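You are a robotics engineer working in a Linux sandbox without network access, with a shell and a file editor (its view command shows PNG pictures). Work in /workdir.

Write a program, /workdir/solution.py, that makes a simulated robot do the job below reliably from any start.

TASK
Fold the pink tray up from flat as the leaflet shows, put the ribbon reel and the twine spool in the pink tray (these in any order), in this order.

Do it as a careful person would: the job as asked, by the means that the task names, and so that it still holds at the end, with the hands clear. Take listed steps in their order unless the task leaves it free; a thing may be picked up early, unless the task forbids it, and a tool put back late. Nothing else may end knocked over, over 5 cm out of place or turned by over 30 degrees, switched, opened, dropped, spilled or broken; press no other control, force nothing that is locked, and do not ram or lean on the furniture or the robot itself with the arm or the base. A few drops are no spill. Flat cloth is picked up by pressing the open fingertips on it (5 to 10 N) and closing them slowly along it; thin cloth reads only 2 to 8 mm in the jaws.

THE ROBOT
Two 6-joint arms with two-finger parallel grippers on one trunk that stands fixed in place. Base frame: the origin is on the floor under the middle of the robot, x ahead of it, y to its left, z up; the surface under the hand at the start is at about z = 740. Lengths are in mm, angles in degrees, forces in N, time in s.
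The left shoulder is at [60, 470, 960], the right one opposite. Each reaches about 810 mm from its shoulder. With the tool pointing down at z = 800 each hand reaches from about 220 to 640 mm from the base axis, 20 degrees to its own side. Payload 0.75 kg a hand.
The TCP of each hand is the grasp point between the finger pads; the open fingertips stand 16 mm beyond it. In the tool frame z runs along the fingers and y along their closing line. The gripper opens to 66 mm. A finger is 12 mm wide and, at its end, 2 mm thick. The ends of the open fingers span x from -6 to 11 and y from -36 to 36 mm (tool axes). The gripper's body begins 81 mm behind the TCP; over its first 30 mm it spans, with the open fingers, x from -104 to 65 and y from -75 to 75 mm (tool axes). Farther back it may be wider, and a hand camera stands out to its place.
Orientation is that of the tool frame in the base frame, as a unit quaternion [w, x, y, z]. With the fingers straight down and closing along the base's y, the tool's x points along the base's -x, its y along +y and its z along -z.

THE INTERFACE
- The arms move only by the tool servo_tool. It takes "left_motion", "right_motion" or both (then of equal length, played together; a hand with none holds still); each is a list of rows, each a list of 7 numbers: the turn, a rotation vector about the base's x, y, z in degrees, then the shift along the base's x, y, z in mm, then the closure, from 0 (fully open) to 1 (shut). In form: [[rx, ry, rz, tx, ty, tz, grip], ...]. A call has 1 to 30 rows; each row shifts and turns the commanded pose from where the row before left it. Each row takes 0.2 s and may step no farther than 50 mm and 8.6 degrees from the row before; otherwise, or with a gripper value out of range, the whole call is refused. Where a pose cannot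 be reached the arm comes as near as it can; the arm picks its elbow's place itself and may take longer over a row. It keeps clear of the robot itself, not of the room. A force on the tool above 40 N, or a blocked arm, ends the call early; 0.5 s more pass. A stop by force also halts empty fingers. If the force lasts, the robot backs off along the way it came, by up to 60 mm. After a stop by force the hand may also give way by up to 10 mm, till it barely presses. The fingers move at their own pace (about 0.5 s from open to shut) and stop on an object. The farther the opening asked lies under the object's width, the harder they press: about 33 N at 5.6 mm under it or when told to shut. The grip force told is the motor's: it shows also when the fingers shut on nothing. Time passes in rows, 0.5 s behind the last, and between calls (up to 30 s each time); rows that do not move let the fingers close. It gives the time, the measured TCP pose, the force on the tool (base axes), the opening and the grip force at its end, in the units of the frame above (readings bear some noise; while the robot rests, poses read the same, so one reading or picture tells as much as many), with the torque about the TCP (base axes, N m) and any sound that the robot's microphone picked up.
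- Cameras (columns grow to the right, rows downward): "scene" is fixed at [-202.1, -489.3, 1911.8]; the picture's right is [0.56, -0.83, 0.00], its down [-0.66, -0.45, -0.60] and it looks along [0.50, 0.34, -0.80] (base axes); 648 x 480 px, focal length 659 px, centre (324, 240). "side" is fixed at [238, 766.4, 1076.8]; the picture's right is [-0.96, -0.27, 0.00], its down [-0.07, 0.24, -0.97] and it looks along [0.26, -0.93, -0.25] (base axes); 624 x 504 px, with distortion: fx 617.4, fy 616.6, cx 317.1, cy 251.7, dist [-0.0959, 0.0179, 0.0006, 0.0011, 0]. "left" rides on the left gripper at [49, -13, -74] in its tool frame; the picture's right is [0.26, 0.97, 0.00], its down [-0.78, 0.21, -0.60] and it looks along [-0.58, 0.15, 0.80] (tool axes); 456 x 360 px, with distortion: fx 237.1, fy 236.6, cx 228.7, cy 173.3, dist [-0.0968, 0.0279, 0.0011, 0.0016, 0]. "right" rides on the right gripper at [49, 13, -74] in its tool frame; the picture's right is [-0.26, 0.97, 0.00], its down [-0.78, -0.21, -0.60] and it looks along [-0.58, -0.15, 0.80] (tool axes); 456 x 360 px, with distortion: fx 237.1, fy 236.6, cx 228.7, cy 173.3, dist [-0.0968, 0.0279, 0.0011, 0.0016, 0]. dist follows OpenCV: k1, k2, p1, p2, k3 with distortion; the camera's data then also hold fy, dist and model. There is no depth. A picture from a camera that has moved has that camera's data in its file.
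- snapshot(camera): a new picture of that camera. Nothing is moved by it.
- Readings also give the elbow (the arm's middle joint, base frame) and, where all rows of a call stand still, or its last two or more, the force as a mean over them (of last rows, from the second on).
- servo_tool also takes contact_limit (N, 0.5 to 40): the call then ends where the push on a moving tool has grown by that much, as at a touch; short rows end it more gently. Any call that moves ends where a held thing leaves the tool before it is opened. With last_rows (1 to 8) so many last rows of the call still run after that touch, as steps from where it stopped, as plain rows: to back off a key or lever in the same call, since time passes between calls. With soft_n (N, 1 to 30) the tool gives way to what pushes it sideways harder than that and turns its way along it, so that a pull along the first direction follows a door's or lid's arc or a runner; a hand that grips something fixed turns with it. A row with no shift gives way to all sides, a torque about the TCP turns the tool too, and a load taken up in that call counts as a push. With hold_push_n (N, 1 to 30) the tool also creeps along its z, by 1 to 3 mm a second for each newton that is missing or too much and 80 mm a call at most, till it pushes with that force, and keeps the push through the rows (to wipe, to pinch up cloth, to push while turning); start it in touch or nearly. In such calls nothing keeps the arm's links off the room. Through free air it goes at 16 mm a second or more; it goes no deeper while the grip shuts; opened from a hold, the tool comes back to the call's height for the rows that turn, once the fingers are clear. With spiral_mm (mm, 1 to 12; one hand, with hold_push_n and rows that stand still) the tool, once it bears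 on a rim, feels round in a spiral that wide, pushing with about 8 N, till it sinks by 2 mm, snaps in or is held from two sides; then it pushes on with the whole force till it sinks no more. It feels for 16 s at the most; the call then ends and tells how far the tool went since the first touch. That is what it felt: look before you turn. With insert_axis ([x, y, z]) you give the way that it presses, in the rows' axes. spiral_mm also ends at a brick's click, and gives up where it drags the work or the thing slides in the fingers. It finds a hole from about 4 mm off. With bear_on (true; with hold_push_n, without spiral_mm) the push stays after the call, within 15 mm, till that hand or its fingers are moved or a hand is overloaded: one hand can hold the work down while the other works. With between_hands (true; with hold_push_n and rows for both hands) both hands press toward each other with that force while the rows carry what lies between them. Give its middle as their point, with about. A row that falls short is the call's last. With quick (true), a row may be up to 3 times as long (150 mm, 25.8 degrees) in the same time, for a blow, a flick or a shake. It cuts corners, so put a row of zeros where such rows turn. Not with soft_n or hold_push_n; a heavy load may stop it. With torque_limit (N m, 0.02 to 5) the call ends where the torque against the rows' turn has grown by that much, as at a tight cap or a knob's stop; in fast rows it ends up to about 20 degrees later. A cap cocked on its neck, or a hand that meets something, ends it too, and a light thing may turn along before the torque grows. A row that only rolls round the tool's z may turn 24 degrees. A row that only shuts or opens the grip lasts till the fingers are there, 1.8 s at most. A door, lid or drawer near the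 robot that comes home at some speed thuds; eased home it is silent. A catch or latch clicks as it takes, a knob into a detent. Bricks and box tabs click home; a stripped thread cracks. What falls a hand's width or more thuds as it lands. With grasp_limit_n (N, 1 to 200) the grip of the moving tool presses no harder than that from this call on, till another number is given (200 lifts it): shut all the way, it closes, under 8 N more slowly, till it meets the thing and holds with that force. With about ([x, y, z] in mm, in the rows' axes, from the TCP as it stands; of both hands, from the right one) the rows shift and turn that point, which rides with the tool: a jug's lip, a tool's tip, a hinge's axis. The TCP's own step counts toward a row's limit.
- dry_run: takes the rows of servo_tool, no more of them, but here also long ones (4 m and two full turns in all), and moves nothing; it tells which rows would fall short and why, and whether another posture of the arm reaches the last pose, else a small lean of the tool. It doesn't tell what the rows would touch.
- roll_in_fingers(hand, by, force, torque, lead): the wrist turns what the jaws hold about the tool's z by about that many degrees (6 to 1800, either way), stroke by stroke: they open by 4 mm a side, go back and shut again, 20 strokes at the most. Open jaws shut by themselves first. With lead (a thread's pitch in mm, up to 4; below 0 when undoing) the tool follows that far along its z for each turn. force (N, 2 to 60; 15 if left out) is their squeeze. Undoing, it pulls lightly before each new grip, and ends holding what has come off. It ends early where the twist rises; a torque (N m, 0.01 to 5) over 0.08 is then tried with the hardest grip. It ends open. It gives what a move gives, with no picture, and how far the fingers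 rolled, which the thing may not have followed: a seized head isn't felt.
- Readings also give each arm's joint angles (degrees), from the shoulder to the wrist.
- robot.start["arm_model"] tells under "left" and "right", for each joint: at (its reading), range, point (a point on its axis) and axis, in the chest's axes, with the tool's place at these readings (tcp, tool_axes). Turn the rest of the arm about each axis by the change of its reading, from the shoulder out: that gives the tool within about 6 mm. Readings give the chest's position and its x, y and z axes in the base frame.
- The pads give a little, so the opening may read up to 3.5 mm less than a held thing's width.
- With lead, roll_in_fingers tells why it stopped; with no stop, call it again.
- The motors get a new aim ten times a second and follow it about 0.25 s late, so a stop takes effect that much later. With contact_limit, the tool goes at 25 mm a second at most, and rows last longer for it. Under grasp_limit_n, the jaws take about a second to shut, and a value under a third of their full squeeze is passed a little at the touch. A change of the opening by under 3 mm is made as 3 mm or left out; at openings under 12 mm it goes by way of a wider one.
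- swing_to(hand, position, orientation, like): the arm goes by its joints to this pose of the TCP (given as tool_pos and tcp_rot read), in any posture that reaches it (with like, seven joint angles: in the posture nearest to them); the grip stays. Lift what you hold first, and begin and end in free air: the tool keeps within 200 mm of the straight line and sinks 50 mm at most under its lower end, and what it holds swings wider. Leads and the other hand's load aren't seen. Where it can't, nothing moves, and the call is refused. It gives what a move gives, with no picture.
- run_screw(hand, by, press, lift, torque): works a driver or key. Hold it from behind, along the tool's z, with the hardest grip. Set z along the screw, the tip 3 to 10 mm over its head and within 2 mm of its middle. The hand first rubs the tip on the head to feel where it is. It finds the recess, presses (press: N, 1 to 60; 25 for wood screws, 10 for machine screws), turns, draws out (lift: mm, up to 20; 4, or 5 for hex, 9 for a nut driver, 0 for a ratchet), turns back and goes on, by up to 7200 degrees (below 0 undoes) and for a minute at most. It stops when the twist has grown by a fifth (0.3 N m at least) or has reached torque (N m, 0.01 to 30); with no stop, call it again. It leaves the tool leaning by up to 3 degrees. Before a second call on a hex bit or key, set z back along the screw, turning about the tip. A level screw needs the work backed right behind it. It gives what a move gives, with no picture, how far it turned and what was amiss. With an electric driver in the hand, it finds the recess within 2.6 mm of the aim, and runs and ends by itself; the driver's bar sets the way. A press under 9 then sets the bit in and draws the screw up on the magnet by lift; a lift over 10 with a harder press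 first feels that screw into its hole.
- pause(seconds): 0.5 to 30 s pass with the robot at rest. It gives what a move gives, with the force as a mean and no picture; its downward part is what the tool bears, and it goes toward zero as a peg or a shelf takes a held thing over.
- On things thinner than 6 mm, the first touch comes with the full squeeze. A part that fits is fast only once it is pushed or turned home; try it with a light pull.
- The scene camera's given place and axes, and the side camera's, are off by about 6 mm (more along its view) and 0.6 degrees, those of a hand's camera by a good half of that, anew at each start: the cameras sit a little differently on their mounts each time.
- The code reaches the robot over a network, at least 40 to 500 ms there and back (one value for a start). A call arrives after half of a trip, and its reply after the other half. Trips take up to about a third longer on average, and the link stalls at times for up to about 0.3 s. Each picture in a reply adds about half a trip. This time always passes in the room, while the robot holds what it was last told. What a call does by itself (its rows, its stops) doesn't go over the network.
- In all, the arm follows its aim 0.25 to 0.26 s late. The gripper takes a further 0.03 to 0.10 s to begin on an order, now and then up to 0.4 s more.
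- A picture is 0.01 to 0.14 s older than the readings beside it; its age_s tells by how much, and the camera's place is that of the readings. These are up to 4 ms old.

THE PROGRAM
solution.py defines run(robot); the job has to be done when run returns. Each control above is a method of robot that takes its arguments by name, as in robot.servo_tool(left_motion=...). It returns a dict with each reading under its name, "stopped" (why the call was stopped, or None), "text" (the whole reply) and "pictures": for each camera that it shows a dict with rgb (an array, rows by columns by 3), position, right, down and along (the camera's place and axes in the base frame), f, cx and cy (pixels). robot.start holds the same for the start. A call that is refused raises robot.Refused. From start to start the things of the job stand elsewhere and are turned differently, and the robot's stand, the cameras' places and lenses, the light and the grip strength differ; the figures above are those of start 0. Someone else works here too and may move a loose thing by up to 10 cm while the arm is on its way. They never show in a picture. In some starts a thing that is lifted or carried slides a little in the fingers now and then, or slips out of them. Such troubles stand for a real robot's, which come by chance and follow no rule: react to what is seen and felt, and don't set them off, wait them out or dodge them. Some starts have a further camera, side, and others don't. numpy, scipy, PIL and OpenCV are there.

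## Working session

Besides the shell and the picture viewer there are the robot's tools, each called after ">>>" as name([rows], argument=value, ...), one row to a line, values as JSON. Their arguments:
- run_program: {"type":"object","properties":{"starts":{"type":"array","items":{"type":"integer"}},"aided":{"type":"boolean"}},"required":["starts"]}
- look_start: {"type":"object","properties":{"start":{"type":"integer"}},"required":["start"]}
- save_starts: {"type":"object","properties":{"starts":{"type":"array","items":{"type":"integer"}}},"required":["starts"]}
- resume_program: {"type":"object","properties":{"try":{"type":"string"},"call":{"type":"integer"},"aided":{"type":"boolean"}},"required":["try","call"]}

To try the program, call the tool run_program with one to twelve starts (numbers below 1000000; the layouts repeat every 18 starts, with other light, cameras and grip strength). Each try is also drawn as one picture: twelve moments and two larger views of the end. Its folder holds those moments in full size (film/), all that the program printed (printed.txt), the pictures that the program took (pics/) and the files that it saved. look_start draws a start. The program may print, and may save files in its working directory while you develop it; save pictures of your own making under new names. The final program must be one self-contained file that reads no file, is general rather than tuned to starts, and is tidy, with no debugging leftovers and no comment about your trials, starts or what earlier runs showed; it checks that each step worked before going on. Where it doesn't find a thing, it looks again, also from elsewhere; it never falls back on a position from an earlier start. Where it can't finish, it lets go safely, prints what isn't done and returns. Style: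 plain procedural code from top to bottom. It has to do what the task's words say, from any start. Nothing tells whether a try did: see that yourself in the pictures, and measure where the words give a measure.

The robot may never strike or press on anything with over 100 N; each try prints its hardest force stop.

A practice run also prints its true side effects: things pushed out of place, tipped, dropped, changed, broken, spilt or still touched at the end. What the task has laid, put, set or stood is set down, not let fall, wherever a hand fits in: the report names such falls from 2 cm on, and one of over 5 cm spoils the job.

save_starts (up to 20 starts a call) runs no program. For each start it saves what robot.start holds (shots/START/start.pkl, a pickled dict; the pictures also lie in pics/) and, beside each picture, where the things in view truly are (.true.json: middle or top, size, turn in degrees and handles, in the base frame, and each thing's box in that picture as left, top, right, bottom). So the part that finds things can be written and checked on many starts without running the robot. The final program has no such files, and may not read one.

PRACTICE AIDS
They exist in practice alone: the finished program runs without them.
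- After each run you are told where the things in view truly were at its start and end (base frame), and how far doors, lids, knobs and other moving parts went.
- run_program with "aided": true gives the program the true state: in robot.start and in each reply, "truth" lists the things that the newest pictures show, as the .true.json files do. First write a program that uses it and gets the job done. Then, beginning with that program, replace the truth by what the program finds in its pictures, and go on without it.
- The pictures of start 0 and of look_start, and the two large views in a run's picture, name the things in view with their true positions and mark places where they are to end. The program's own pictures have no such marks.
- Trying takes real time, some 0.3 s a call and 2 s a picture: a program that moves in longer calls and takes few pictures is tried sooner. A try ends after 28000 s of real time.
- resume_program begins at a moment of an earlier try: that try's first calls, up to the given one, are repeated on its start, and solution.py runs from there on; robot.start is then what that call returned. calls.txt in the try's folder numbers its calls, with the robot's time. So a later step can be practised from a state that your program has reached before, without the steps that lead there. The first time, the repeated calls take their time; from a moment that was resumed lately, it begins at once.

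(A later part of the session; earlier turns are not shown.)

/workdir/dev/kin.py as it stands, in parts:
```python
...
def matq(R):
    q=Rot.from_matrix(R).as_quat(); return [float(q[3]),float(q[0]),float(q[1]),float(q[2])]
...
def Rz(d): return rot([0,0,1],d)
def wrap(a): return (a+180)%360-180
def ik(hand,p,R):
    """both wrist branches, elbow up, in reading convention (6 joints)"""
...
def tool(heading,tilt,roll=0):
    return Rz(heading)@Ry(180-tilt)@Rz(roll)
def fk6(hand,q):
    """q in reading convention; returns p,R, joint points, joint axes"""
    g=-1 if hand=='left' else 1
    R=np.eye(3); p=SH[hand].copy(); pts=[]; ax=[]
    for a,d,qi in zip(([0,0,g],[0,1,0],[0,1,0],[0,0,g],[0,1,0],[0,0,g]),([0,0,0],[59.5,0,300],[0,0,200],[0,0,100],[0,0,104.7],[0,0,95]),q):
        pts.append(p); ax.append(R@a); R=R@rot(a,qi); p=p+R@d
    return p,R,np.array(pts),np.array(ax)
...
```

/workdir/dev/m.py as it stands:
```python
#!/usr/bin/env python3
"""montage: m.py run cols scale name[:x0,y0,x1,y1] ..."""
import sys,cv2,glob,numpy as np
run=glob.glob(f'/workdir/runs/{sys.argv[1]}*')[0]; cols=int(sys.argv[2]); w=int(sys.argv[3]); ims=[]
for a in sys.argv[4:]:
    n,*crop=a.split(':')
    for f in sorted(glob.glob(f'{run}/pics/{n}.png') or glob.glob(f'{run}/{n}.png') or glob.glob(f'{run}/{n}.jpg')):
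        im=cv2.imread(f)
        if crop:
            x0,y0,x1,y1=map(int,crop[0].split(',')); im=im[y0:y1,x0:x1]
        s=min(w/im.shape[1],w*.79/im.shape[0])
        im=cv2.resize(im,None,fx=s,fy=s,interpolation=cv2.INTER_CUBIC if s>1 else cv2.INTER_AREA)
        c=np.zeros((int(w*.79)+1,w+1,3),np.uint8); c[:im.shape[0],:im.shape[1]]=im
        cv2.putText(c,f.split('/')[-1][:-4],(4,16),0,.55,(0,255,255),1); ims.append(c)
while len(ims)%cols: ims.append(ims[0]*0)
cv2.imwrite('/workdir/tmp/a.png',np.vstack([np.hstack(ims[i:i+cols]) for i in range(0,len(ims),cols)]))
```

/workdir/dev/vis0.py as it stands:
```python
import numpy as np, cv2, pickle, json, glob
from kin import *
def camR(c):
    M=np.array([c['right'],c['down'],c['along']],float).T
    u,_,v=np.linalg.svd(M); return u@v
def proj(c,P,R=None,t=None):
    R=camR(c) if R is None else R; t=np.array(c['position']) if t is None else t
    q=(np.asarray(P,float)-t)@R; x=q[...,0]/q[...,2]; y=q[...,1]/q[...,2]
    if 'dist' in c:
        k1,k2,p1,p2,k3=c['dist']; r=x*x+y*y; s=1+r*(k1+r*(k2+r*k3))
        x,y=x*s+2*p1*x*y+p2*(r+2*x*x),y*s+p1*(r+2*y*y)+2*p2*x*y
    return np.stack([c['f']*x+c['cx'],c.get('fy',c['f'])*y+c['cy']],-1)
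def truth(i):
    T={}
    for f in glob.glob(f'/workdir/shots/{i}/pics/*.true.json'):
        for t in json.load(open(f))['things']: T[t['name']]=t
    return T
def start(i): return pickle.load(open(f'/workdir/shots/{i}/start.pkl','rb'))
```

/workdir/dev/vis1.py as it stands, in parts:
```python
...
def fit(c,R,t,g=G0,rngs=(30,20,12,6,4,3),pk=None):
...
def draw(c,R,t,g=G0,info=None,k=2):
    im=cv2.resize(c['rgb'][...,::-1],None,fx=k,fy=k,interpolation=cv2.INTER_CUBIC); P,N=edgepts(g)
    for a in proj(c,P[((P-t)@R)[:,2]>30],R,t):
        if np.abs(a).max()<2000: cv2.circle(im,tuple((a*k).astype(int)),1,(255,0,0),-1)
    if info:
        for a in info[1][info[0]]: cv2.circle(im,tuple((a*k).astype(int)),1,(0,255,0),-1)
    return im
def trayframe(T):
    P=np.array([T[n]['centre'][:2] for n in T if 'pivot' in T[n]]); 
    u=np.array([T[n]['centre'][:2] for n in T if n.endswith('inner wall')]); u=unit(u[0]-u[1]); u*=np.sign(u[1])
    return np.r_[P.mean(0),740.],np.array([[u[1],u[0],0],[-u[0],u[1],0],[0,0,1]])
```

View /workdir/tmp/a.png

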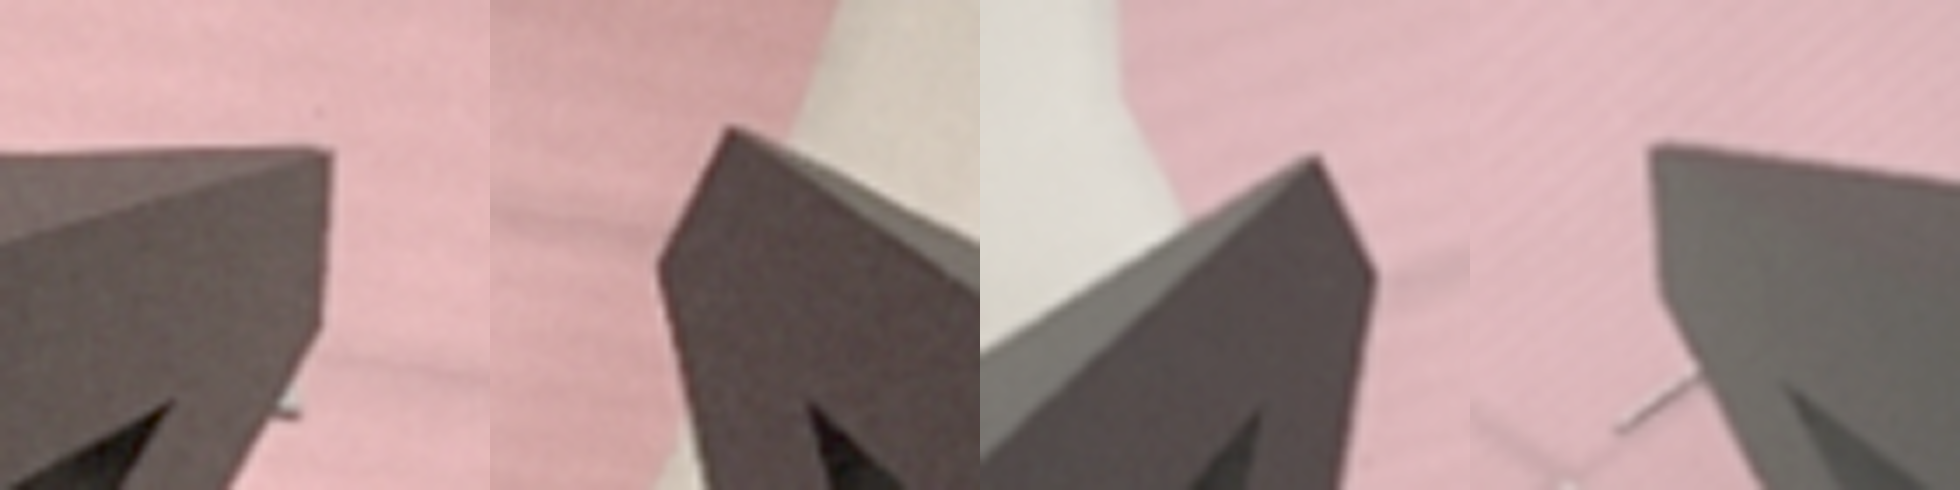

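```bash
cd /workdir; cat > tmp/r.py <<'EOF'
import sys; sys.path.insert(0,'dev')
from vis1 import *
np.set_printoptions(precision=2,suppress=True,linewidth=200)
c=start(9)['pictures']['left']
for h,tc,px in (('left',np.array([48.6,-12.6,-73.7])+[-7.1,.7,3.4],[(147.3,91.7),(314.3,133),(145.9,116.3),(304.1,152.9)]),('right',np.array([48.4,12.8,-74.1])+[4.4,-1.2,-1.8],[(156.4,147),(305.7,110.9),(166.7,164.3),(307.1,132)])):
    s=1 if h=='left' else -1
    R=np.array([[.257*s,.9665,0],[-.776,.206*s,-.596],[-.576,.153*s,.803]]).T
    px=np.array(px)
    def f(x): return (proj(c,[[x[0],-33+x[4],x[1]],[x[0],33+x[4],x[1]],[x[2],-33+x[4],x[3]],[x[2],33+x[4],x[3]]],R,tc)-px).ravel()
    r=least_squares(f,[6,16,-6,16,0]); print(r.x,r.fun)
EOF
python3 tmp/r.py
cat > dev/ex.py <<'EOF'
import numpy as np, pickle, json, cv2, os, re
from kin import *
np.set_printoptions(precision=1,suppress=True,linewidth=200)
H=('left','right')
class S: pass
CAL={9:{'left':np.array([2.01,-0.86,1.39,-2.83,-3.27,-1.21]),'right':np.array([-2.39,-0.96,0.46,6.35,1.11,-2.37])}}
def joints(h): return np.delete(S.r[h+'_joint angles'],2)
def true(h): return fk6(h,joints(h)+S.cal[h])[:2]
def init(rb,cal):
    S.rb=rb; S.r=rb.start; S.n=0; S.cal=CAL[cal]; S.truth={}; upd(S.r); S.F=None
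    S.q={h:joints(h)+S.cal[h] for h in H}
    S.p={h:true(h)[0] for h in H}; S.R={h:true(h)[1] for h in H}
    S.g={h:(0. if S.r[h+'_finger_gap']>60 else 1.) for h in H}
def save(n='state'):
    pickle.dump((S.p,S.R,S.g,S.q,S.truth),open(n+'.pkl','wb'))
def load(run,n='state'):
    import glob
    S.p,S.R,S.g,S.q,S.truth=pickle.load(open(glob.glob(f'/workdir/runs/{run}*/{n}.pkl')[0],'rb')); upd(S.r)
def upd(r):
    for t in r.get('truth',[]): S.truth[t['name'].replace('pink tray ','')]=t
    if 'left_tool_pos' in r: S.r=r
def frame():
    t=S.truth['pink tray']; a=t['yaw']; a=a if a>0 else a+180
    c=np.array(t['centre'][:2]+[740.]); F=Rz(a-90)   # local y: along the tray, to the left; local x: away
    return c,F,a-90
def W(x,y,z): c,F,_=frame(); return c+F@np.array([x,y,z],float)
def Lc(p): c,F,_=frame(); return F.T@(np.array(p)-c)
def T(hd,tilt,roll=0): return tool(frame()[2]+hd,tilt,roll)
def angles():
    o={}
    for n,t in S.truth.items():
        if 'now' not in t: continue
        k=n.split()
        flip=S.truth['pink tray']['yaw']<0
        sd={'right':'L','left':'R'} if not flip else {'right':'R','left':'L'}
        fb={'front':'f','back':'n'} if not flip else {'front':'n','back':'f'}
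        if k[1]=='wall' and k[0] in fb: o[fb[k[0]]]=t['now']
        elif k[-1]=='ear': o['e'+sd[k[0]]+fb[k[1]]]=t['now']
        else: o[sd[k[0]]+{'outer':'o','wall':'t','inner':'i'}[k[1]]]=t['now']
    return o
TIP={'left':np.array([0,0,16.]),'right':np.array([0,0,16.])}
def st(tag='',hands=H):
    a=angles(); t=S.truth['pink tray']
    s=f"{tag} t={S.r['clock']} tray {t['centre'][0]:.0f},{t['centre'][1]:.0f},{t['centre'][2]:.0f} y{t['yaw']:.0f} t{t['tilt']} "+' '.join(f'{k}={a[k]:.0f}' for k in sorted(a) if abs(a[k])>=.6)
    for h in hands:
        p,R=true(h); F=frame()[1]
        s+=('\n    ' if len(hands)>1 else '')+f" |{h[0]} tip{Lc(p+R@TIP[h])} e{F.T@(p-S.p[h])} r{np.degrees(Rot.from_matrix(R@S.R[h].T).as_rotvec())@R} F{(np.array(S.r[h+'_contact_force'])@F).round()} g{S.r[h+'_finger_gap']}"
    if S.r.get('stopped'): s+=' STOP '+S.r['stopped'][:70]
    for k in S.r:
        if 'sound' in k or 'hear' in k: s+=f' {k}: {S.r[k]}'
    print(re.sub(r'\[ +','[',re.sub(r' +',' ',s)))
def snap(*cams):
    out=[]
    for c in cams:
        r=S.rb.snapshot(camera=c); upd(r); out.append(r['pictures'][c])
        S.n+=1; pickle.dump((r['pictures'][c],S.r,S.truth,c),open(f'snap{S.n:03d}_{c}.pkl','wb'))
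    return out
LO=np.array([-175,-104,2,-175,-105,-175]); HI=np.array([175,70,178,175,126,175])
def near(h,p,R,q0):
    s=ik(h,p,R)
    if not s: raise ValueError(f'{h} cannot reach {p}')
    s=[q0+wrap(q-q0) for q in s]
    return min(s,key=lambda q:np.abs(q-q0).sum()+1000*((q<LO)|(q>HI)).sum())
def cmd(h,q): return fk6(h,q-S.cal[h])[:2]
def swing(h,p,R,branch=None):
    q=min(ik(h,p,R),key=lambda q:abs(q[3])+.3*abs(q[5])+1000*((q<LO)|(q>HI)).sum()) if branch is None else ik(h,p,R)[branch]
    pc,Rc=cmd(h,q)
    upd(S.rb.swing_to(hand=h,position=[float(x) for x in pc],orientation=matq(Rc),like=[float(x) for x in np.insert(q-S.cal[h],2,0)])); S.p[h]=np.array(p,float); S.R[h]=R; S.q[h]=q
    print('swing',h,q.round(),joints(h).round())
def at(h,p,R=None,g=None):
    R=S.R[h] if R is None else R
    return (np.array(p)-R@TIP[h],R,g)
def go(left=None,right=None,step=25,turn=7,**kw):
    """each: list of (p,R,g) waypoints (None keeps); same count for both hands"""
    ways={h:w for h,w in (('left',left),('right',right)) if w is not None}
    ways={h:([w] if isinstance(w,tuple) else w) for h,w in ways.items()}
    cur={h:(S.p[h],S.R[h],S.g[h]) for h in ways}; poses={h:[cur[h]] for h in ways}
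    for i in range(len(next(iter(ways.values())))):
        tg={h:tuple(cur[h][k] if (k>=len(ways[h][i]) or ways[h][i][k] is None) else ways[h][i][k] for k in range(3)) for h in ways}
        rv={h:Rot.from_matrix(tg[h][1]@cur[h][1].T).as_rotvec() for h in ways}
        n=max(1,int(np.ceil(max(max(np.linalg.norm(tg[h][0]-cur[h][0])/step,np.degrees(np.linalg.norm(rv[h]))/turn) for h in ways)-1e-6)))
        for h in ways:
            for k in range(1,n+1): poses[h].append((cur[h][0]+(tg[h][0]-cur[h][0])*k/n,Rot.from_rotvec(rv[h]*k/n).as_matrix()@cur[h][1],tg[h][2]))
        cur=tg
    Q={}
    for h,P in poses.items():
        Q[h]=[S.q[h]]
        for p,R,g in P[1:]: Q[h].append(near(h,p,R,Q[h][-1]))
        j=np.abs(np.diff(Q[h],axis=0)).max()
        if j>25 or (np.array(Q[h])<LO).any() or (np.array(Q[h])>HI).any(): print('WARN joints',h,j,np.min(Q[h],0),np.max(Q[h],0))
    C={h:[cmd(h,q) for q in Q[h]] for h in Q}
    N=len(next(iter(poses.values())))-1
    for a in range(0,N,30):
        b=min(N,a+30)
        rows={h+'_motion':[[float(x) for x in np.r_[np.degrees(Rot.from_matrix(P[k+1][1]@P[k][1].T).as_rotvec()),P[k+1][0]-P[k][0],poses[h][k+1][2]].round(4)] for k in range(a,b)] for h,P in C.items()}
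        r=S.rb.servo_tool(**rows,**kw); upd(r)
        if r['stopped']:
            m=re.search(r'row (\d+)',r['stopped']); k=a+int(m.group(1)) if m else b
            for h,P in poses.items():
                d=P[k][0]-P[k-1][0]; d=d/max(np.linalg.norm(d),1e-9)
                S.p[h]=P[k][0]+d*(d@(true(h)[0]-P[k][0])); S.R[h]=P[k][1]; S.g[h]=P[k][2]; S.q[h]=near(h,S.p[h],S.R[h],Q[h][k])
            return False
        for h,P in poses.items(): S.p[h],S.R[h],S.g[h]=P[b]; S.q[h]=Q[h][b]
    return True
def rel(h,d,g=None): return (S.p[h]+frame()[1]@np.array(d,float),None,g)
def low(R,gap=66): return np.array([0,(gap/2+.5)*(1 if R[2,1]<0 else -1),16.])
EOF
cat > solution.py <<'EOF'
import sys; sys.path.insert(0,'/workdir/dev')
from ex import *
def run(robot):
    init(robot,9)
    swing('left',*at('left',W(0,30,60),T(-50,5))[:2]); go(left=(None,None,1.))
    go(left=at('left',W(0,30,15))); st('over',['left'])
    go(left=at('left',W(0,30,-20)),step=5); st('press',['left'])
    for tilt in (55,40,25):
        R=T(90,tilt,90); TIP['right']=low(R)
        swing('right',*at('right',W(0,-250,40),R)[:2])
        go(right=at('right',W(0,-242,10))); st('over',['right'])
        go(right=at('right',W(0,-242,-5)),step=4); st('down',['right'])
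        for y in (-230,-222,-214):
            go(right=at('right',W(0,y,-5)),step=4); st('in',['right'])
        snap('right')
        for z in (2,8,14,20,30):
            go(right=at('right',W(0,-214,z)),step=4); st('up',['right'])
        snap('right')
        go(right=at('right',W(0,-270,40))); st('back')
    save()
EOF
```

```text
[ 8.75 14.67 -1.05 14.74 -0.63] [ 0.27 -0.21  0.05  0.31 -0.15 -0.38 -0.22  0.33]
[ 9.8  15.54 -0.85 16.85 -0.35] [ 0.07 -0.09  0.17  0.03 -0.14 -0.16 -0.13  0.2 ]
```

>>> run_program(starts=[9], aided=true)

```text
start 9: the program ran to its end; ended at 68 s after 46 calls; force stops 16, the hardest at 55 N; side effects: none; picture: runs/006_start9/film.png
truly, at the start (base frame, mm): pink tray middle [352.0, 71.0, 741.0], turned -97.0 degrees; ribbon reel middle [463.0, 372.0, 750.0], turned -128.0 degrees; pink tray inside top [356.0, 70.0, 743.0], turned -97.0 degrees; twine spool middle [458.0, -329.0, 755.0], turned 75.0 degrees; pink tray right inner wall middle [326.0, -129.0, 741.0], turned to 0.0 degrees (shut 90.0, open 0.0); pink tray right wall top middle [330.0, -97.0, 741.0], turned to 0.0 degrees (shut 90.0, open 0.0); pink tray right outer wall middle [334.0, -65.0, 741.0], turned to 0.0 degrees (shut 90.0, open 0.0); pink tray right back ear middle [428.0, -75.0, 741.0], turned to 0.0 degrees (shut 90.0, open 0.0); pink tray right front ear middle [241.0, -50.0, 741.0], turned to 0.0 degrees (shut 90.0, open 0.0); pink tray left outer wall middle [370.0, 207.0, 741.0], turned to 0.0 degrees (shut 90.0, open 0.0); pink tray left front ear middle [276.0, 217.0, 741.0], turned to 0.0 degrees (shut 90.0, open 0.0); pink tray front wall middle [257.0, 83.0, 741.0], turned to 0.0 degrees (shut 90.0, open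 0.0); pink tray back wall middle [447.0, 59.0, 741.0], turned to 0.0 degrees (shut 90.0, open 0.0); pink tray left wall top middle [374.0, 239.0, 741.0], turned to 0.0 degrees (shut 90.0, open 0.0); pink tray left inner wall middle [378.0, 271.0, 741.0], turned to 0.0 degrees (shut 90.0, open 0.0); pink tray left back ear middle [463.0, 192.0, 741.0], turned to 0.0 degrees (shut 90.0, open 0.0)
truly, at the end (base frame, mm): pink tray middle [356.0, 92.0, 741.0], turned -99.0 degrees; ribbon reel middle [463.0, 372.0, 750.0], turned -128.0 degrees; pink tray inside top [360.0, 91.0, 743.0], turned -99.0 degrees; twine spool middle [458.0, -329.0, 755.0], turned 75.0 degrees; pink tray right inner wall middle [325.0, -107.0, 742.0], turned to 0.0 degrees (shut 90.0, open 0.0); pink tray right wall top middle [330.0, -76.0, 742.0], turned to -0.0 degrees (shut 90.0, open 0.0); pink tray front wall middle [261.0, 106.0, 742.0], turned to 0.1 degrees (shut 90.0, open 0.0); pink tray back wall middle [450.0, 77.0, 742.0], turned to 0.1 degrees (shut 90.0, open 0.0); pink tray right outer wall middle [335.0, -44.0, 742.0], turned to 0.0 degrees (shut 90.0, open 0.0); pink tray left outer wall middle [377.0, 228.0, 742.0], turned to 0.0 degrees (shut 90.0, open 0.0); pink tray right back ear middle [428.0, -56.0, 742.0], turned to 0.0 degrees (shut 90.0, open 0.0); pink tray right front ear middle [242.0, -27.0, 742.0], turned to 0.0 degrees (shut 90.0, open 0.0); pink tray left front ear middle [283.0, 239.0, 742.0], turned to 0.1 degrees (shut 90.0, open 0.0); pink tray left back ear middle [469.0, 211.0, 742.0], turned to 0.0 degrees (shut 90.0, open 0.0); pink tray left wall top middle [382.0, 260.0, 742.0], turned to 0.0 degrees (shut 90.0, open 0.0); pink tray left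 inner wall middle [387.0, 291.0, 742.0], turned to -0.0 degrees (shut 90.0, open 0.0)
truly, parts that move: pink tray right inner wall turns from 90 (shut) to 0 (open) degrees: 0 at the start, 0 to 0 on the way, 0 at the end; pink tray right wall top turns from 90 (shut) to 0 (open) degrees: 0 at the start, 0 to 0 on the way, -0 at the end; pink tray right outer wall turns from 90 (shut) to 0 (open) degrees: 0 at the start, 0 to 0 on the way, 0 at the end; pink tray right back ear turns from 90 (shut) to 0 (open) degrees: 0 at the start, 0 to 0 on the way, 0 at the end; pink tray right front ear turns from 90 (shut) to 0 (open) degrees: 0 at the start, 0 to 0 on the way, 0 at the end; pink tray left outer wall turns from 90 (shut) to 0 (open) degrees: 0 at the start, 0 to 0.1 on the way, 0 at the end; pink tray left front ear turns from 90 (shut) to 0 (open) degrees: 0 at the start, 0 to 0.1 on the way, 0.1 at the end; pink tray front wall turns from 90 (shut) to 0 (open) degrees: 0 at the start, 0 to 0.1 on the way, 0.1 at the end
p[3.6 -241.4 3.5] e[5.5 -0.4 -2.6] r[1.2 -0.8 3.7] F[0. 1. -1.] g66.0 STOP stopped in row 7 (right hand): the force on the tool passed its limit 
up t=43.1 tray 356,91,742 y-99 t0 |r tip[4.1 -219.7 7.2] e[5.8 -4.2 -1.1] r[1. -1.2 3.6] F[-2. -3. 3.] g66.0
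up t=44.2 tray 356,91,741 y-99 t0 |r tip[3.6 -220. 6.7] e[5.7 -5.2 -7.8] r[1.6 -0.8 4. ] F[1. -2. -2.] g65.7
up t=45.4 tray 356,91,741 y-99 t0 |r tip[2.5 -221.1 9.6] e[4.6 -6. -11. ] r[2. -0.5 3.9] F[1. -0. -5.] g66.0
up t=46.6 tray 356,91,741 y-99 t0 |r tip[2.8 -220.8 19.8] e[5. -5.6 -10.8] r[2.1 -0.5 4. ] F[1. 0. -5.] g66.0
back t=48.4 tray 356,91,741 y-99 t0 
 |l tip[-1.4 6.6 6.5] e[0.4 -2.9 1.1] r[-0. -0.6 0.4] F[-2. 0. 0.] g0.0
 |r tip[0.1 -270.7 33.8] e[2. 0.2 -6.6] r[1.6 -0.2 3.4] F[2. 3. -4.] g66.0
swing right [ 46.  21. 119.  37.  24.  22.] [ 48.  22. 120.  32.  23.  24.]
over t=51.5 tray 356,91,741 y-99 t0 |r tip[-2.8 -249.8 5.2] e[-2.1 -7.4 -5.3] r[1. 0.4 0.9] F[-3. -5. 4.] g66.0
down t=53.0 tray 356,91,741 y-99 t0 |r tip[-3. -249.9 3.2] e[-2.3 -7.5 0. ] r[0.8 0.9 0.8] F[-2. -2. 2.] g65.7 STOP stopped in row 4 (right hand): the force on the tool passed its limit 
in t=54.7 tray 356,91,741 y-99 t0 |r tip[-2.2 -248.9 4. ] e[-1. -1.6 -2.5] r[1.2 1.3 1.4] F[-1. -3. 4.] g65.7 STOP stopped in row 4 (right hand): the force on the tool passed its limit 
in t=56.4 tray 356,91,741 y-99 t0 |r tip[-2.6 -249. 3.7] e[-0.9 -1.4 -3.1] r[2.1 2.1 2. ] F[0. -2. 5.] g66.0 STOP stopped in row 5 (right hand): the force on the tool passed its limit 
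in t=58.1 tray 356,91,741 y-99 t0 |r tip[-2. -248.5 4.1] e[0.4 -1. -3. ] r[3.2 2.8 2.9] F[0. -1. 3.] g65.7 STOP stopped in row 6 (right hand): the force on the tool passed its limit 
up t=61.2 tray 356,91,741 y-99 t0 |r tip[1.6 -236.3 4. ] e[5.1 -0.3 -2.2] r[4.2 3.4 4.4] F[-2. -2. 2.] g65.7 STOP stopped in row 9 (right hand): the force on the tool passed its limit 
up t=63.1 tray 356,92,741 y-99 t0 |r tip[5.3 -219.3 9.2] e[8.6 -2.6 -0.5] r[3.7 3.2 4.5] F[-2. -6. 1.] g66.0
up t=64.1 tray 356,92,741 y-99 t0 |r tip[3.1 -219.1 8.8] e[6.5 -3.2 -7.2] r[4.2 3.2 4.5] F[1. 0. -2.] g66.0
up t=65.2 tray 356,92,741 y-99 t0 |r tip[2.2 -220.4 11.4] e[5.8 -4.3 -10.7] r[4.5 3.4 4.6] F[2. 2. -5.] g66.0
up t=66.5 tray 356,92,741 y-99 t0 |r tip[1.9 -220. 21. ] e[5.4 -3.9 -11.1] r[4.5 3.6 4.4] F[0. 1. -6.] g66.0
back t=68.1 tray 356,92,741 y-99 t0 
 |l tip[-1.3 5.6 6.5] e[0.4 -2.9 1.1] r[-0. -0.6 0.4] F[1. -0. 0.] g0.0
 |r tip[1. -269.1 35.6] e[4.4 2.9 -6.4] r[4.3 3.3 4.4] F[3. 6. -4.] g66.0
```

```bash
cd /workdir; cut -c1-260 runs/006*/printed.txt | head -22; dev/m.py 006 3 600 '0[1-9]*_right:210,30,410,190' '00[1-9]*_right:210,30,410,190'
```

```text
swing left [51. 31. 93.  1. 50. -6.] [49. 33. 91.  3. 54. -4.]
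over t=4.0 tray 352,71,741 y-97 t0 |l tip[-3.1 30.9 12. ] e[-3. 0.8 -2.9] r[-0. 0.5 0.1] F[1. -1. 3.] g0.0
press t=6.2 tray 355,67,741 y-97 t0 |l tip[-3.7 30. 5.3] e[-0.3 -3.5 0. ] r[-0. -0.7 0.5] F[-1. 0. 1.] g0.0 STOP stopped in row 7 (left hand): the force on the tool passed its limit a
swing right [ 28.  23. 136. -70. -45. 114.] [ 31.  24. 136. -76. -46. 116.]
over t=10.7 tray 355,67,741 y-97 t0 |r tip[-2.4 -247.9 5.5] e[-2. -5.3 -4.6] r[1. 0. 0.7] F[-3. -2. 4.] g66.0
down t=12.3 tray 355,67,741 y-97 t0 |r tip[-2.4 -247.2 5.3] e[-1.9 -5.8 0. ] r[-0.9 0.4 0.7] F[-1. -4. 3.] g65.4 STOP stopped in row 4 (right hand): the force on the tool passed its limit 
in t=13.8 tray 355,67,741 y-97 t0 |r tip[-1.9 -246.9 5.3] e[-1.1 -2.4 -2.8] r[-1.2 0.3 1.1] F[-1. -2. 2.] g65.4 STOP stopped in row 4 (right hand): the force on the tool passed its limit 
in t=15.4 tray 355,67,741 y-97 t0 |r tip[-1.8 -246.4 5.3] e[-0.8 -1.7 -2.9] r[-1.4 0.2 1.7] F[0. -0. 2.] g65.4 STOP stopped in row 5 (right hand): the force on the tool passed its limit 
in t=17.1 tray 355,67,741 y-97 t0 |r tip[-1.3 -246.1 5.2] e[0.1 -1.3 -3.1] r[-1.5 -0.1 2.5] F[-1. -1. 2.] g65.4 STOP stopped in row 5 (right hand): the force on the tool passed its limit 
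up t=19.6 tray 355,67,741 y-97 t0 |r tip[6. -238.2 5.4] e[7.7 -0.3 -1.6] r[-1.8 -1.3 3.6] F[1. 2. -1.] g65.7 STOP stopped in row 8 (right hand): the force on the tool passed its limit 
up t=21.7 tray 356,80,742 y-98 t0 |r tip[12.4 -229.8 7.8] e[9.6 -4.1 -0. ] r[-2. -1.5 3.7] F[-2. -5. 5.] g66.0
up t=23.2 tray 356,88,741 y-98 t0 |r tip[10.1 -228. 8. ] e[10.8 -6.9 -5.9] r[-1.4 -1.6 3.9] F[0. -3. -1.] g65.7
up t=24.5 tray 356,90,741 y-99 t0 |r tip[8.8 -222.4 9.9] e[6.8 -7. -10.1] r[-0.9 -1.1 4. ] F[1. -1. -6.] g66.0
up t=25.8 tray 356,90,741 y-99 t0 |r tip[7.8 -216.8 21.9] e[9.7 -3.6 -8. ] r[-1.4 -1.3 3.9] F[3. 1. -6.] g66.0
back t=27.3 tray 356,90,741 y-99 t0 
 |l tip[-1.8 7.8 5.6] e[0.1 -2.7 0.3] r[-0. -0.5 0.4] F[0. 1. -0.] g0.0
 |r tip[5. -268.3 34.7] e[6.8 0.9 -5.2] r[-1.3 -1.3 3.7] F[2. 3. -5.] g66.0
swing right [ 40.  20. 129.  92.  25. -36.] [ 42.  22. 129.  85.  24. -32.]
over t=32.4 tray 356,90,741 y-99 t0 |r tip[-1.5 -249. 5.6] e[-1.1 -6.4 -4.7] r[1.1 0.2 0.6] F[-3. -3. 5.] g66.0
down t=33.9 tray 356,90,741 y-99 t0 |r tip[-1.6 -249. 3.5] e[-1.2 -6.9 0. ] r[0.1 0.1 0.6] F[-2. -2. 2.] g65.4 STOP stopped in row 4 (right hand): the force on the tool passed its limit 
in t=35.5 tray 356,90,741 y-99 t0 |r tip[-1.1 -248.7 3.5] e[-0.5 -2.2 -3.1] r[0.3 -0.2 1. ] F[-2. -2. 4.] g65.7 STOP stopped in row 4 (right hand): the force on the tool passed its limit 
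in t=37.1 tray 356,90,741 y-99 t0 |r tip[-0.8 -248.3 4. ] e[-0.1 -1.4 -2.9] r[0.4 -0.3 1.5] F[0. -1. 2.] g66.0 STOP stopped in row 5 (right hand): the force on the tool passed its limit 
```

View /workdir/tmp/a.png

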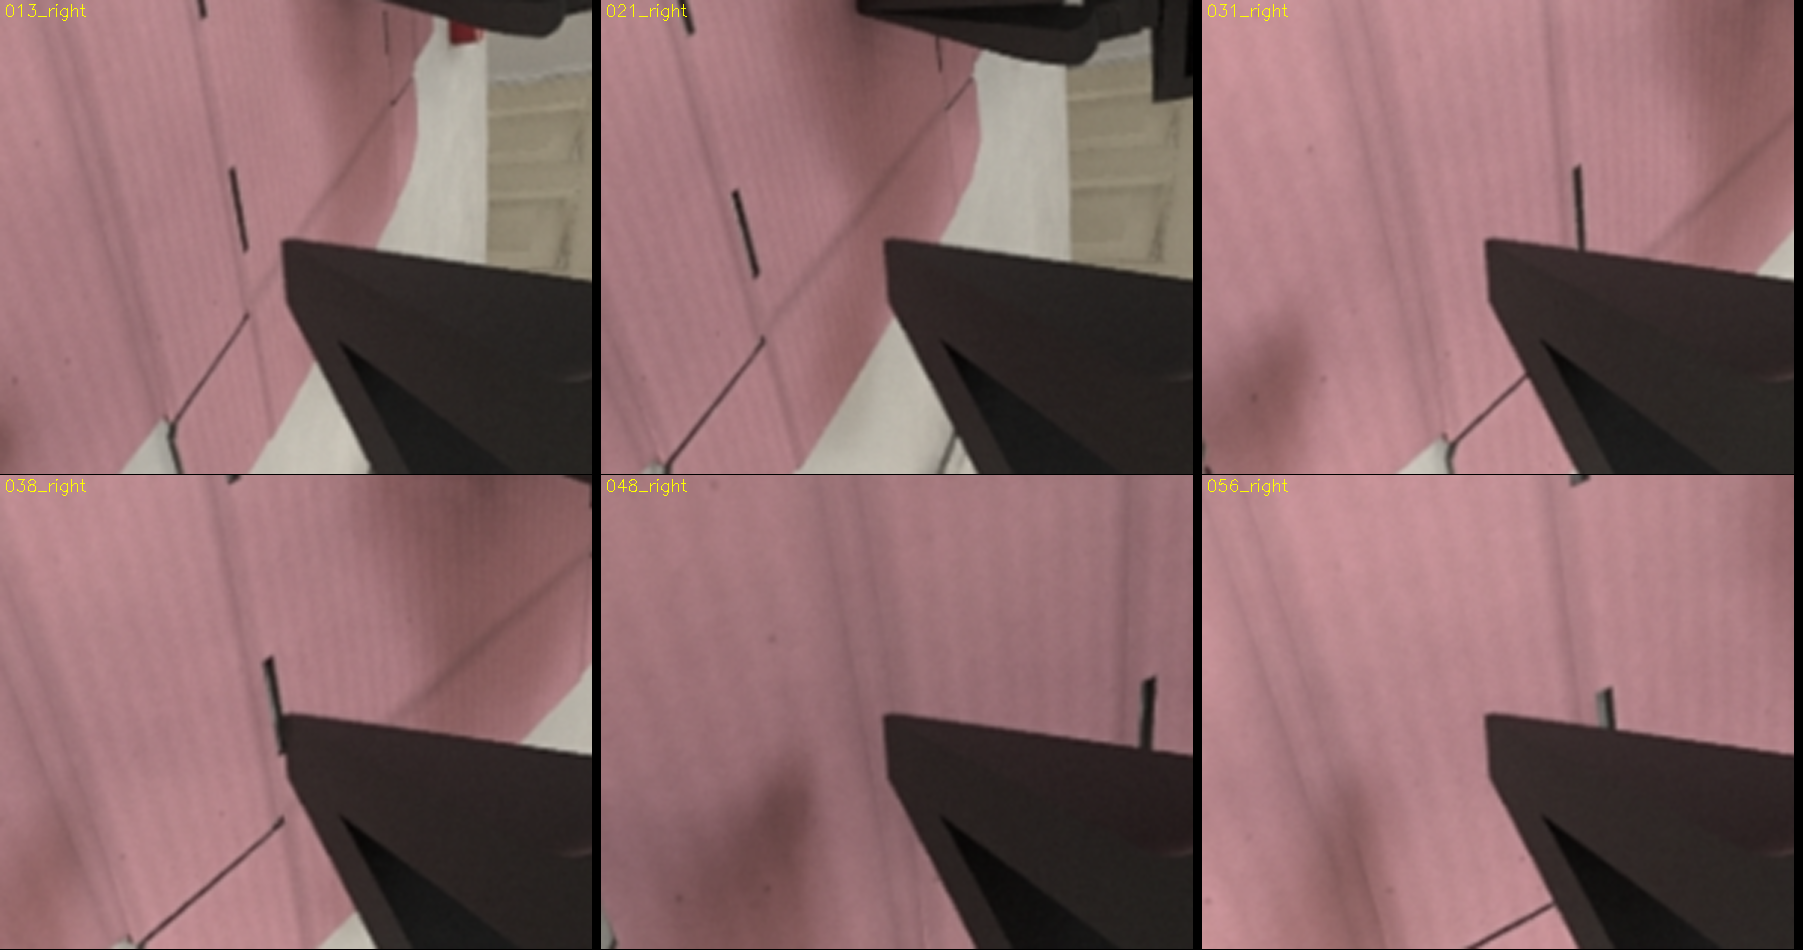

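```bash
cd /workdir; cat > tmp/r.py <<'EOF'
import sys; sys.path.insert(0,'dev')
from vis1 import *
from ex import CAL
np.set_printoptions(precision=1,suppress=True,linewidth=200)
TC={'left':np.array([48.6,-12.6,-73.7])+[-7.1,.7,3.4],'right':np.array([48.4,12.8,-74.1])+[4.4,-1.2,-1.8]}
ims=[]
for f in sorted(glob.glob(f'runs/{sys.argv[1]}*/snap*.pkl')):
    c,r,T,h=pickle.load(open(f,'rb'))
    if h not in SH: continue
    s=1 if h=='left' else -1
    Rc=np.array([[.257*s,.9665,0],[-.776,.206*s,-.596],[-.576,.153*s,.803]]).T
    o,F=trayframe(T); p,Rt,_,_=fk6(h,np.delete(r[h+'_joint angles'],2)+CAL[9][h])
    R0=F.T@Rt@Rc; t0=F.T@(p+Rt@TC[h]-o)
    R,t,info=fit(c,R0,t0,rngs=(12,6,4,3))
    tips=np.array([[9.5,-33,15.5],[-1,-33,16.],[9.5,33,15.5],[-1,33,16]]); k=(tips-TC[h])@Rc
    a=t+k@R.T; b=t0+k@R0.T; i=np.argsort(a[:,2])[:2]
    print(h,info[0].sum(),np.median(abs(info[3])).round(2),'vis',a[i].ravel(),'kin',b[i].ravel(),np.degrees(Rot.from_matrix(R@R0.T).as_rotvec()))
    ims.append(draw(c,R,t,info=info,k=3)[150:650,150:800])
cv2.imwrite('tmp/a.png',np.vstack([np.hstack(ims[i:i+3]) for i in range(0,6,3)]))
EOF
python3 tmp/r.py 006; cp tmp/r.py dev/chk.py
```

```text
right 93 0.09 vis [   1.3 -246.9    3.    -9.2 -247.3    3.8] kin [   2.  -246.1    5.6   -8.5 -246.4    6.3] [0.3 0.6 0.7]
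right 93 0.07 vis [   6.5 -217.4   20.7   -4.  -217.6   21.5] kin [   7.3 -216.8   22.3   -3.2 -216.9   23. ] [0.3 0.6 0.7]
right 75 0.08 vis [  -1.9 -247.2    3.1  -12.4 -247.2    3.8] kin [  -1.2 -247.6    4.5  -11.7 -247.5    5.1] [0.4 0.6 0.5]
right 76 0.06 vis [   2.6 -219.2   19.7   -7.9 -219.    20.5] kin [   2.9 -220.1   20.1   -7.5 -219.7   20.8] [0.5 0.5 0.6]
right 42 0.08 vis [  -1.9 -247.1    2.7  -12.3 -247.     3.9] kin [  -2.1 -247.6    4.2  -12.5 -247.5    5.3] [0.3 0.4 0.4]
right 46 0.06 vis [   1.5 -219.    19.7   -8.9 -218.7   21.2] kin [   2.6 -219.3   21.1   -7.8 -219.    22.4] [0.3 0.4 0.2]
```

View /workdir/tmp/a.png

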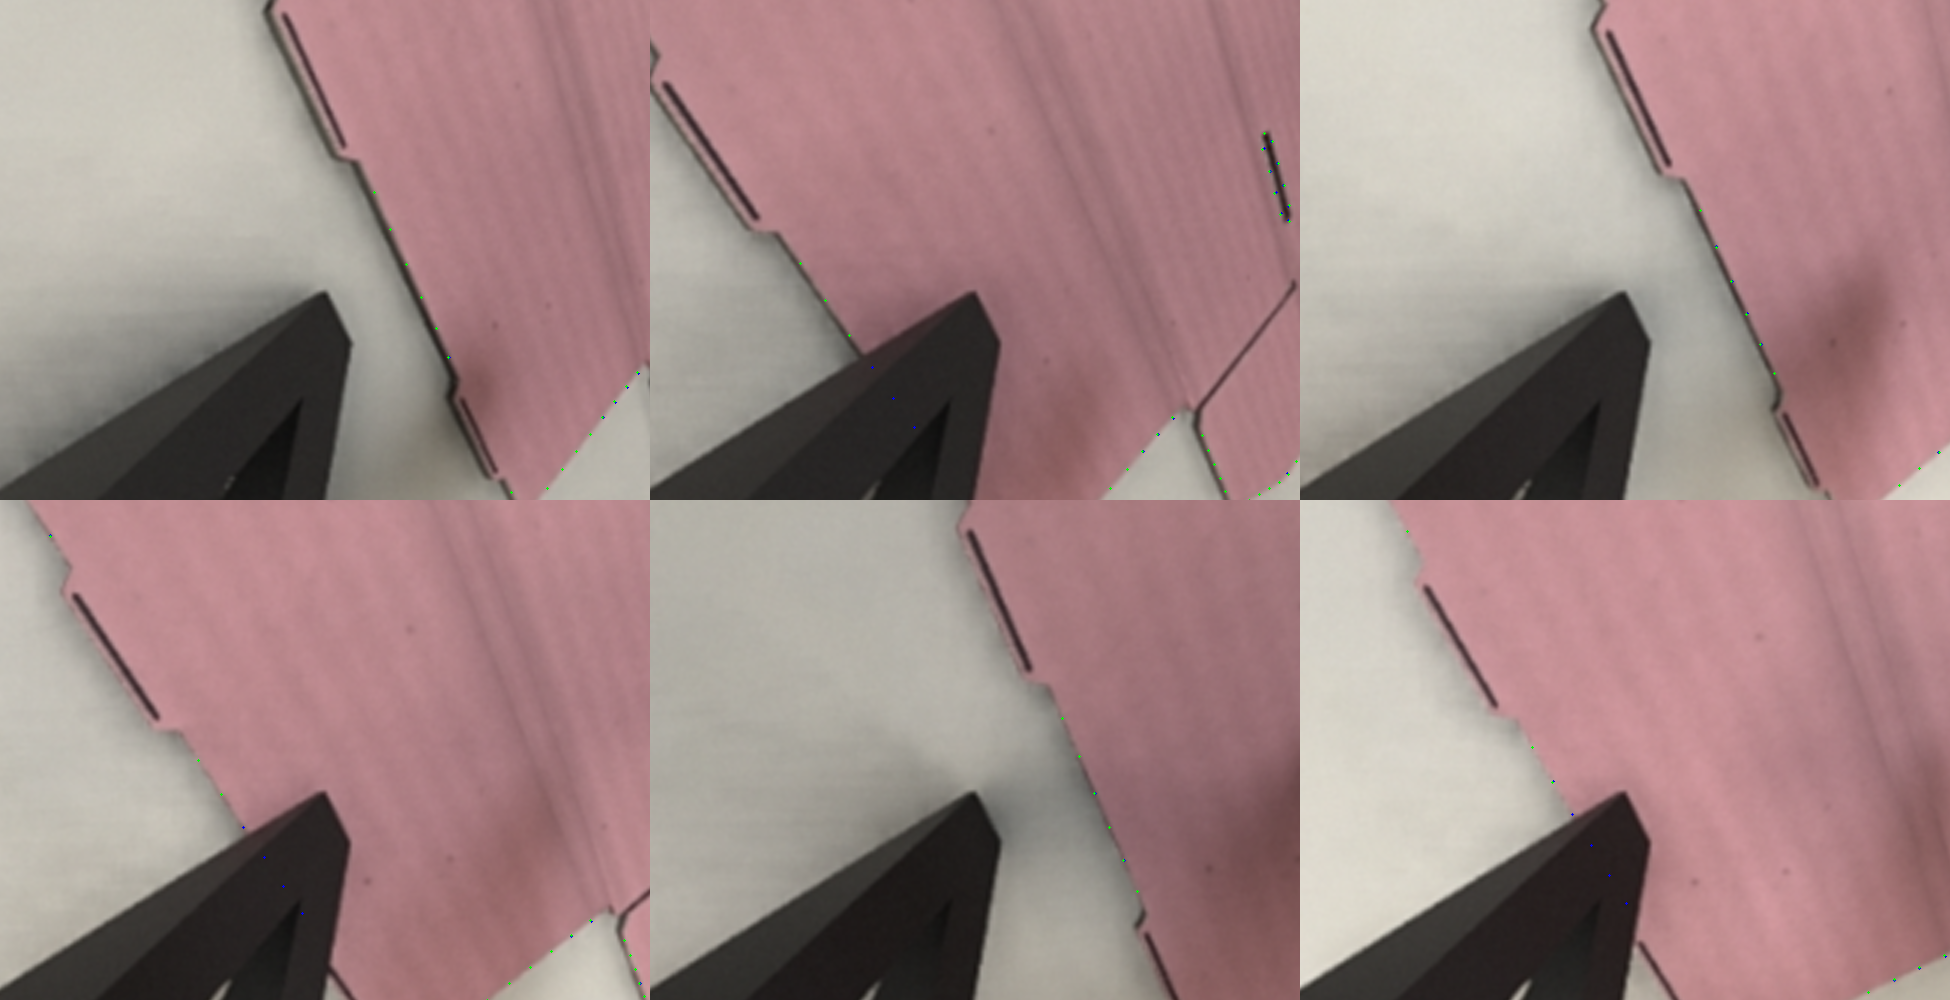

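```bash
cd /workdir; cat > solution.py <<'EOF'
import sys; sys.path.insert(0,'/workdir/dev')
from ex import *
LOG=[]
def lg(h,tag):
    LOG.append((h,S.q[h]-S.cal[h],joints(h),S.r[h+'_contact_force'],S.r[h+'_ft_torque'],S.r.get(h+'_mean force'))); st(tag+str((joints(h)-S.q[h]+S.cal[h]).round(1)),[h])
def run(robot):
    init(robot,9)
    swing('left',*at('left',W(0,30,60),T(-50,5))[:2]); go(left=(None,None,1.))
    go(left=at('left',W(0,30,20))); lg('left','over')
    for z in range(14,-10,-2):
        ok=go(left=[at('left',W(0,30,z))]*2); lg('left',f'z{z}')
        if not ok or S.r['left_contact_force'][2]>22: break
    R=T(90,40,90); TIP['right']=low(R)
    swing('right',*at('right',W(0,-250,40),R)[:2]); lg('right','sw')
    go(right=at('right',W(0,-245,16))); lg('right','over')
    for z in range(12,-10,-2):
        ok=go(right=[at('right',W(0,-245,z))]*2); lg('right',f'z{z}')
        if not ok or S.r['right_contact_force'][2]>12: break
    snap('right')
    for y in range(-240,-214,4):
        go(right=at('right',W(0,y,z+2))); lg('right',f'y{y}')
    snap('right')
    for k in range(6):
        go(right=rel('right',[0,1,3])); lg('right','up')
    snap('right')
    pickle.dump(LOG,open('log.pkl','wb')); save()
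EOF
```

```text
(no output)
```

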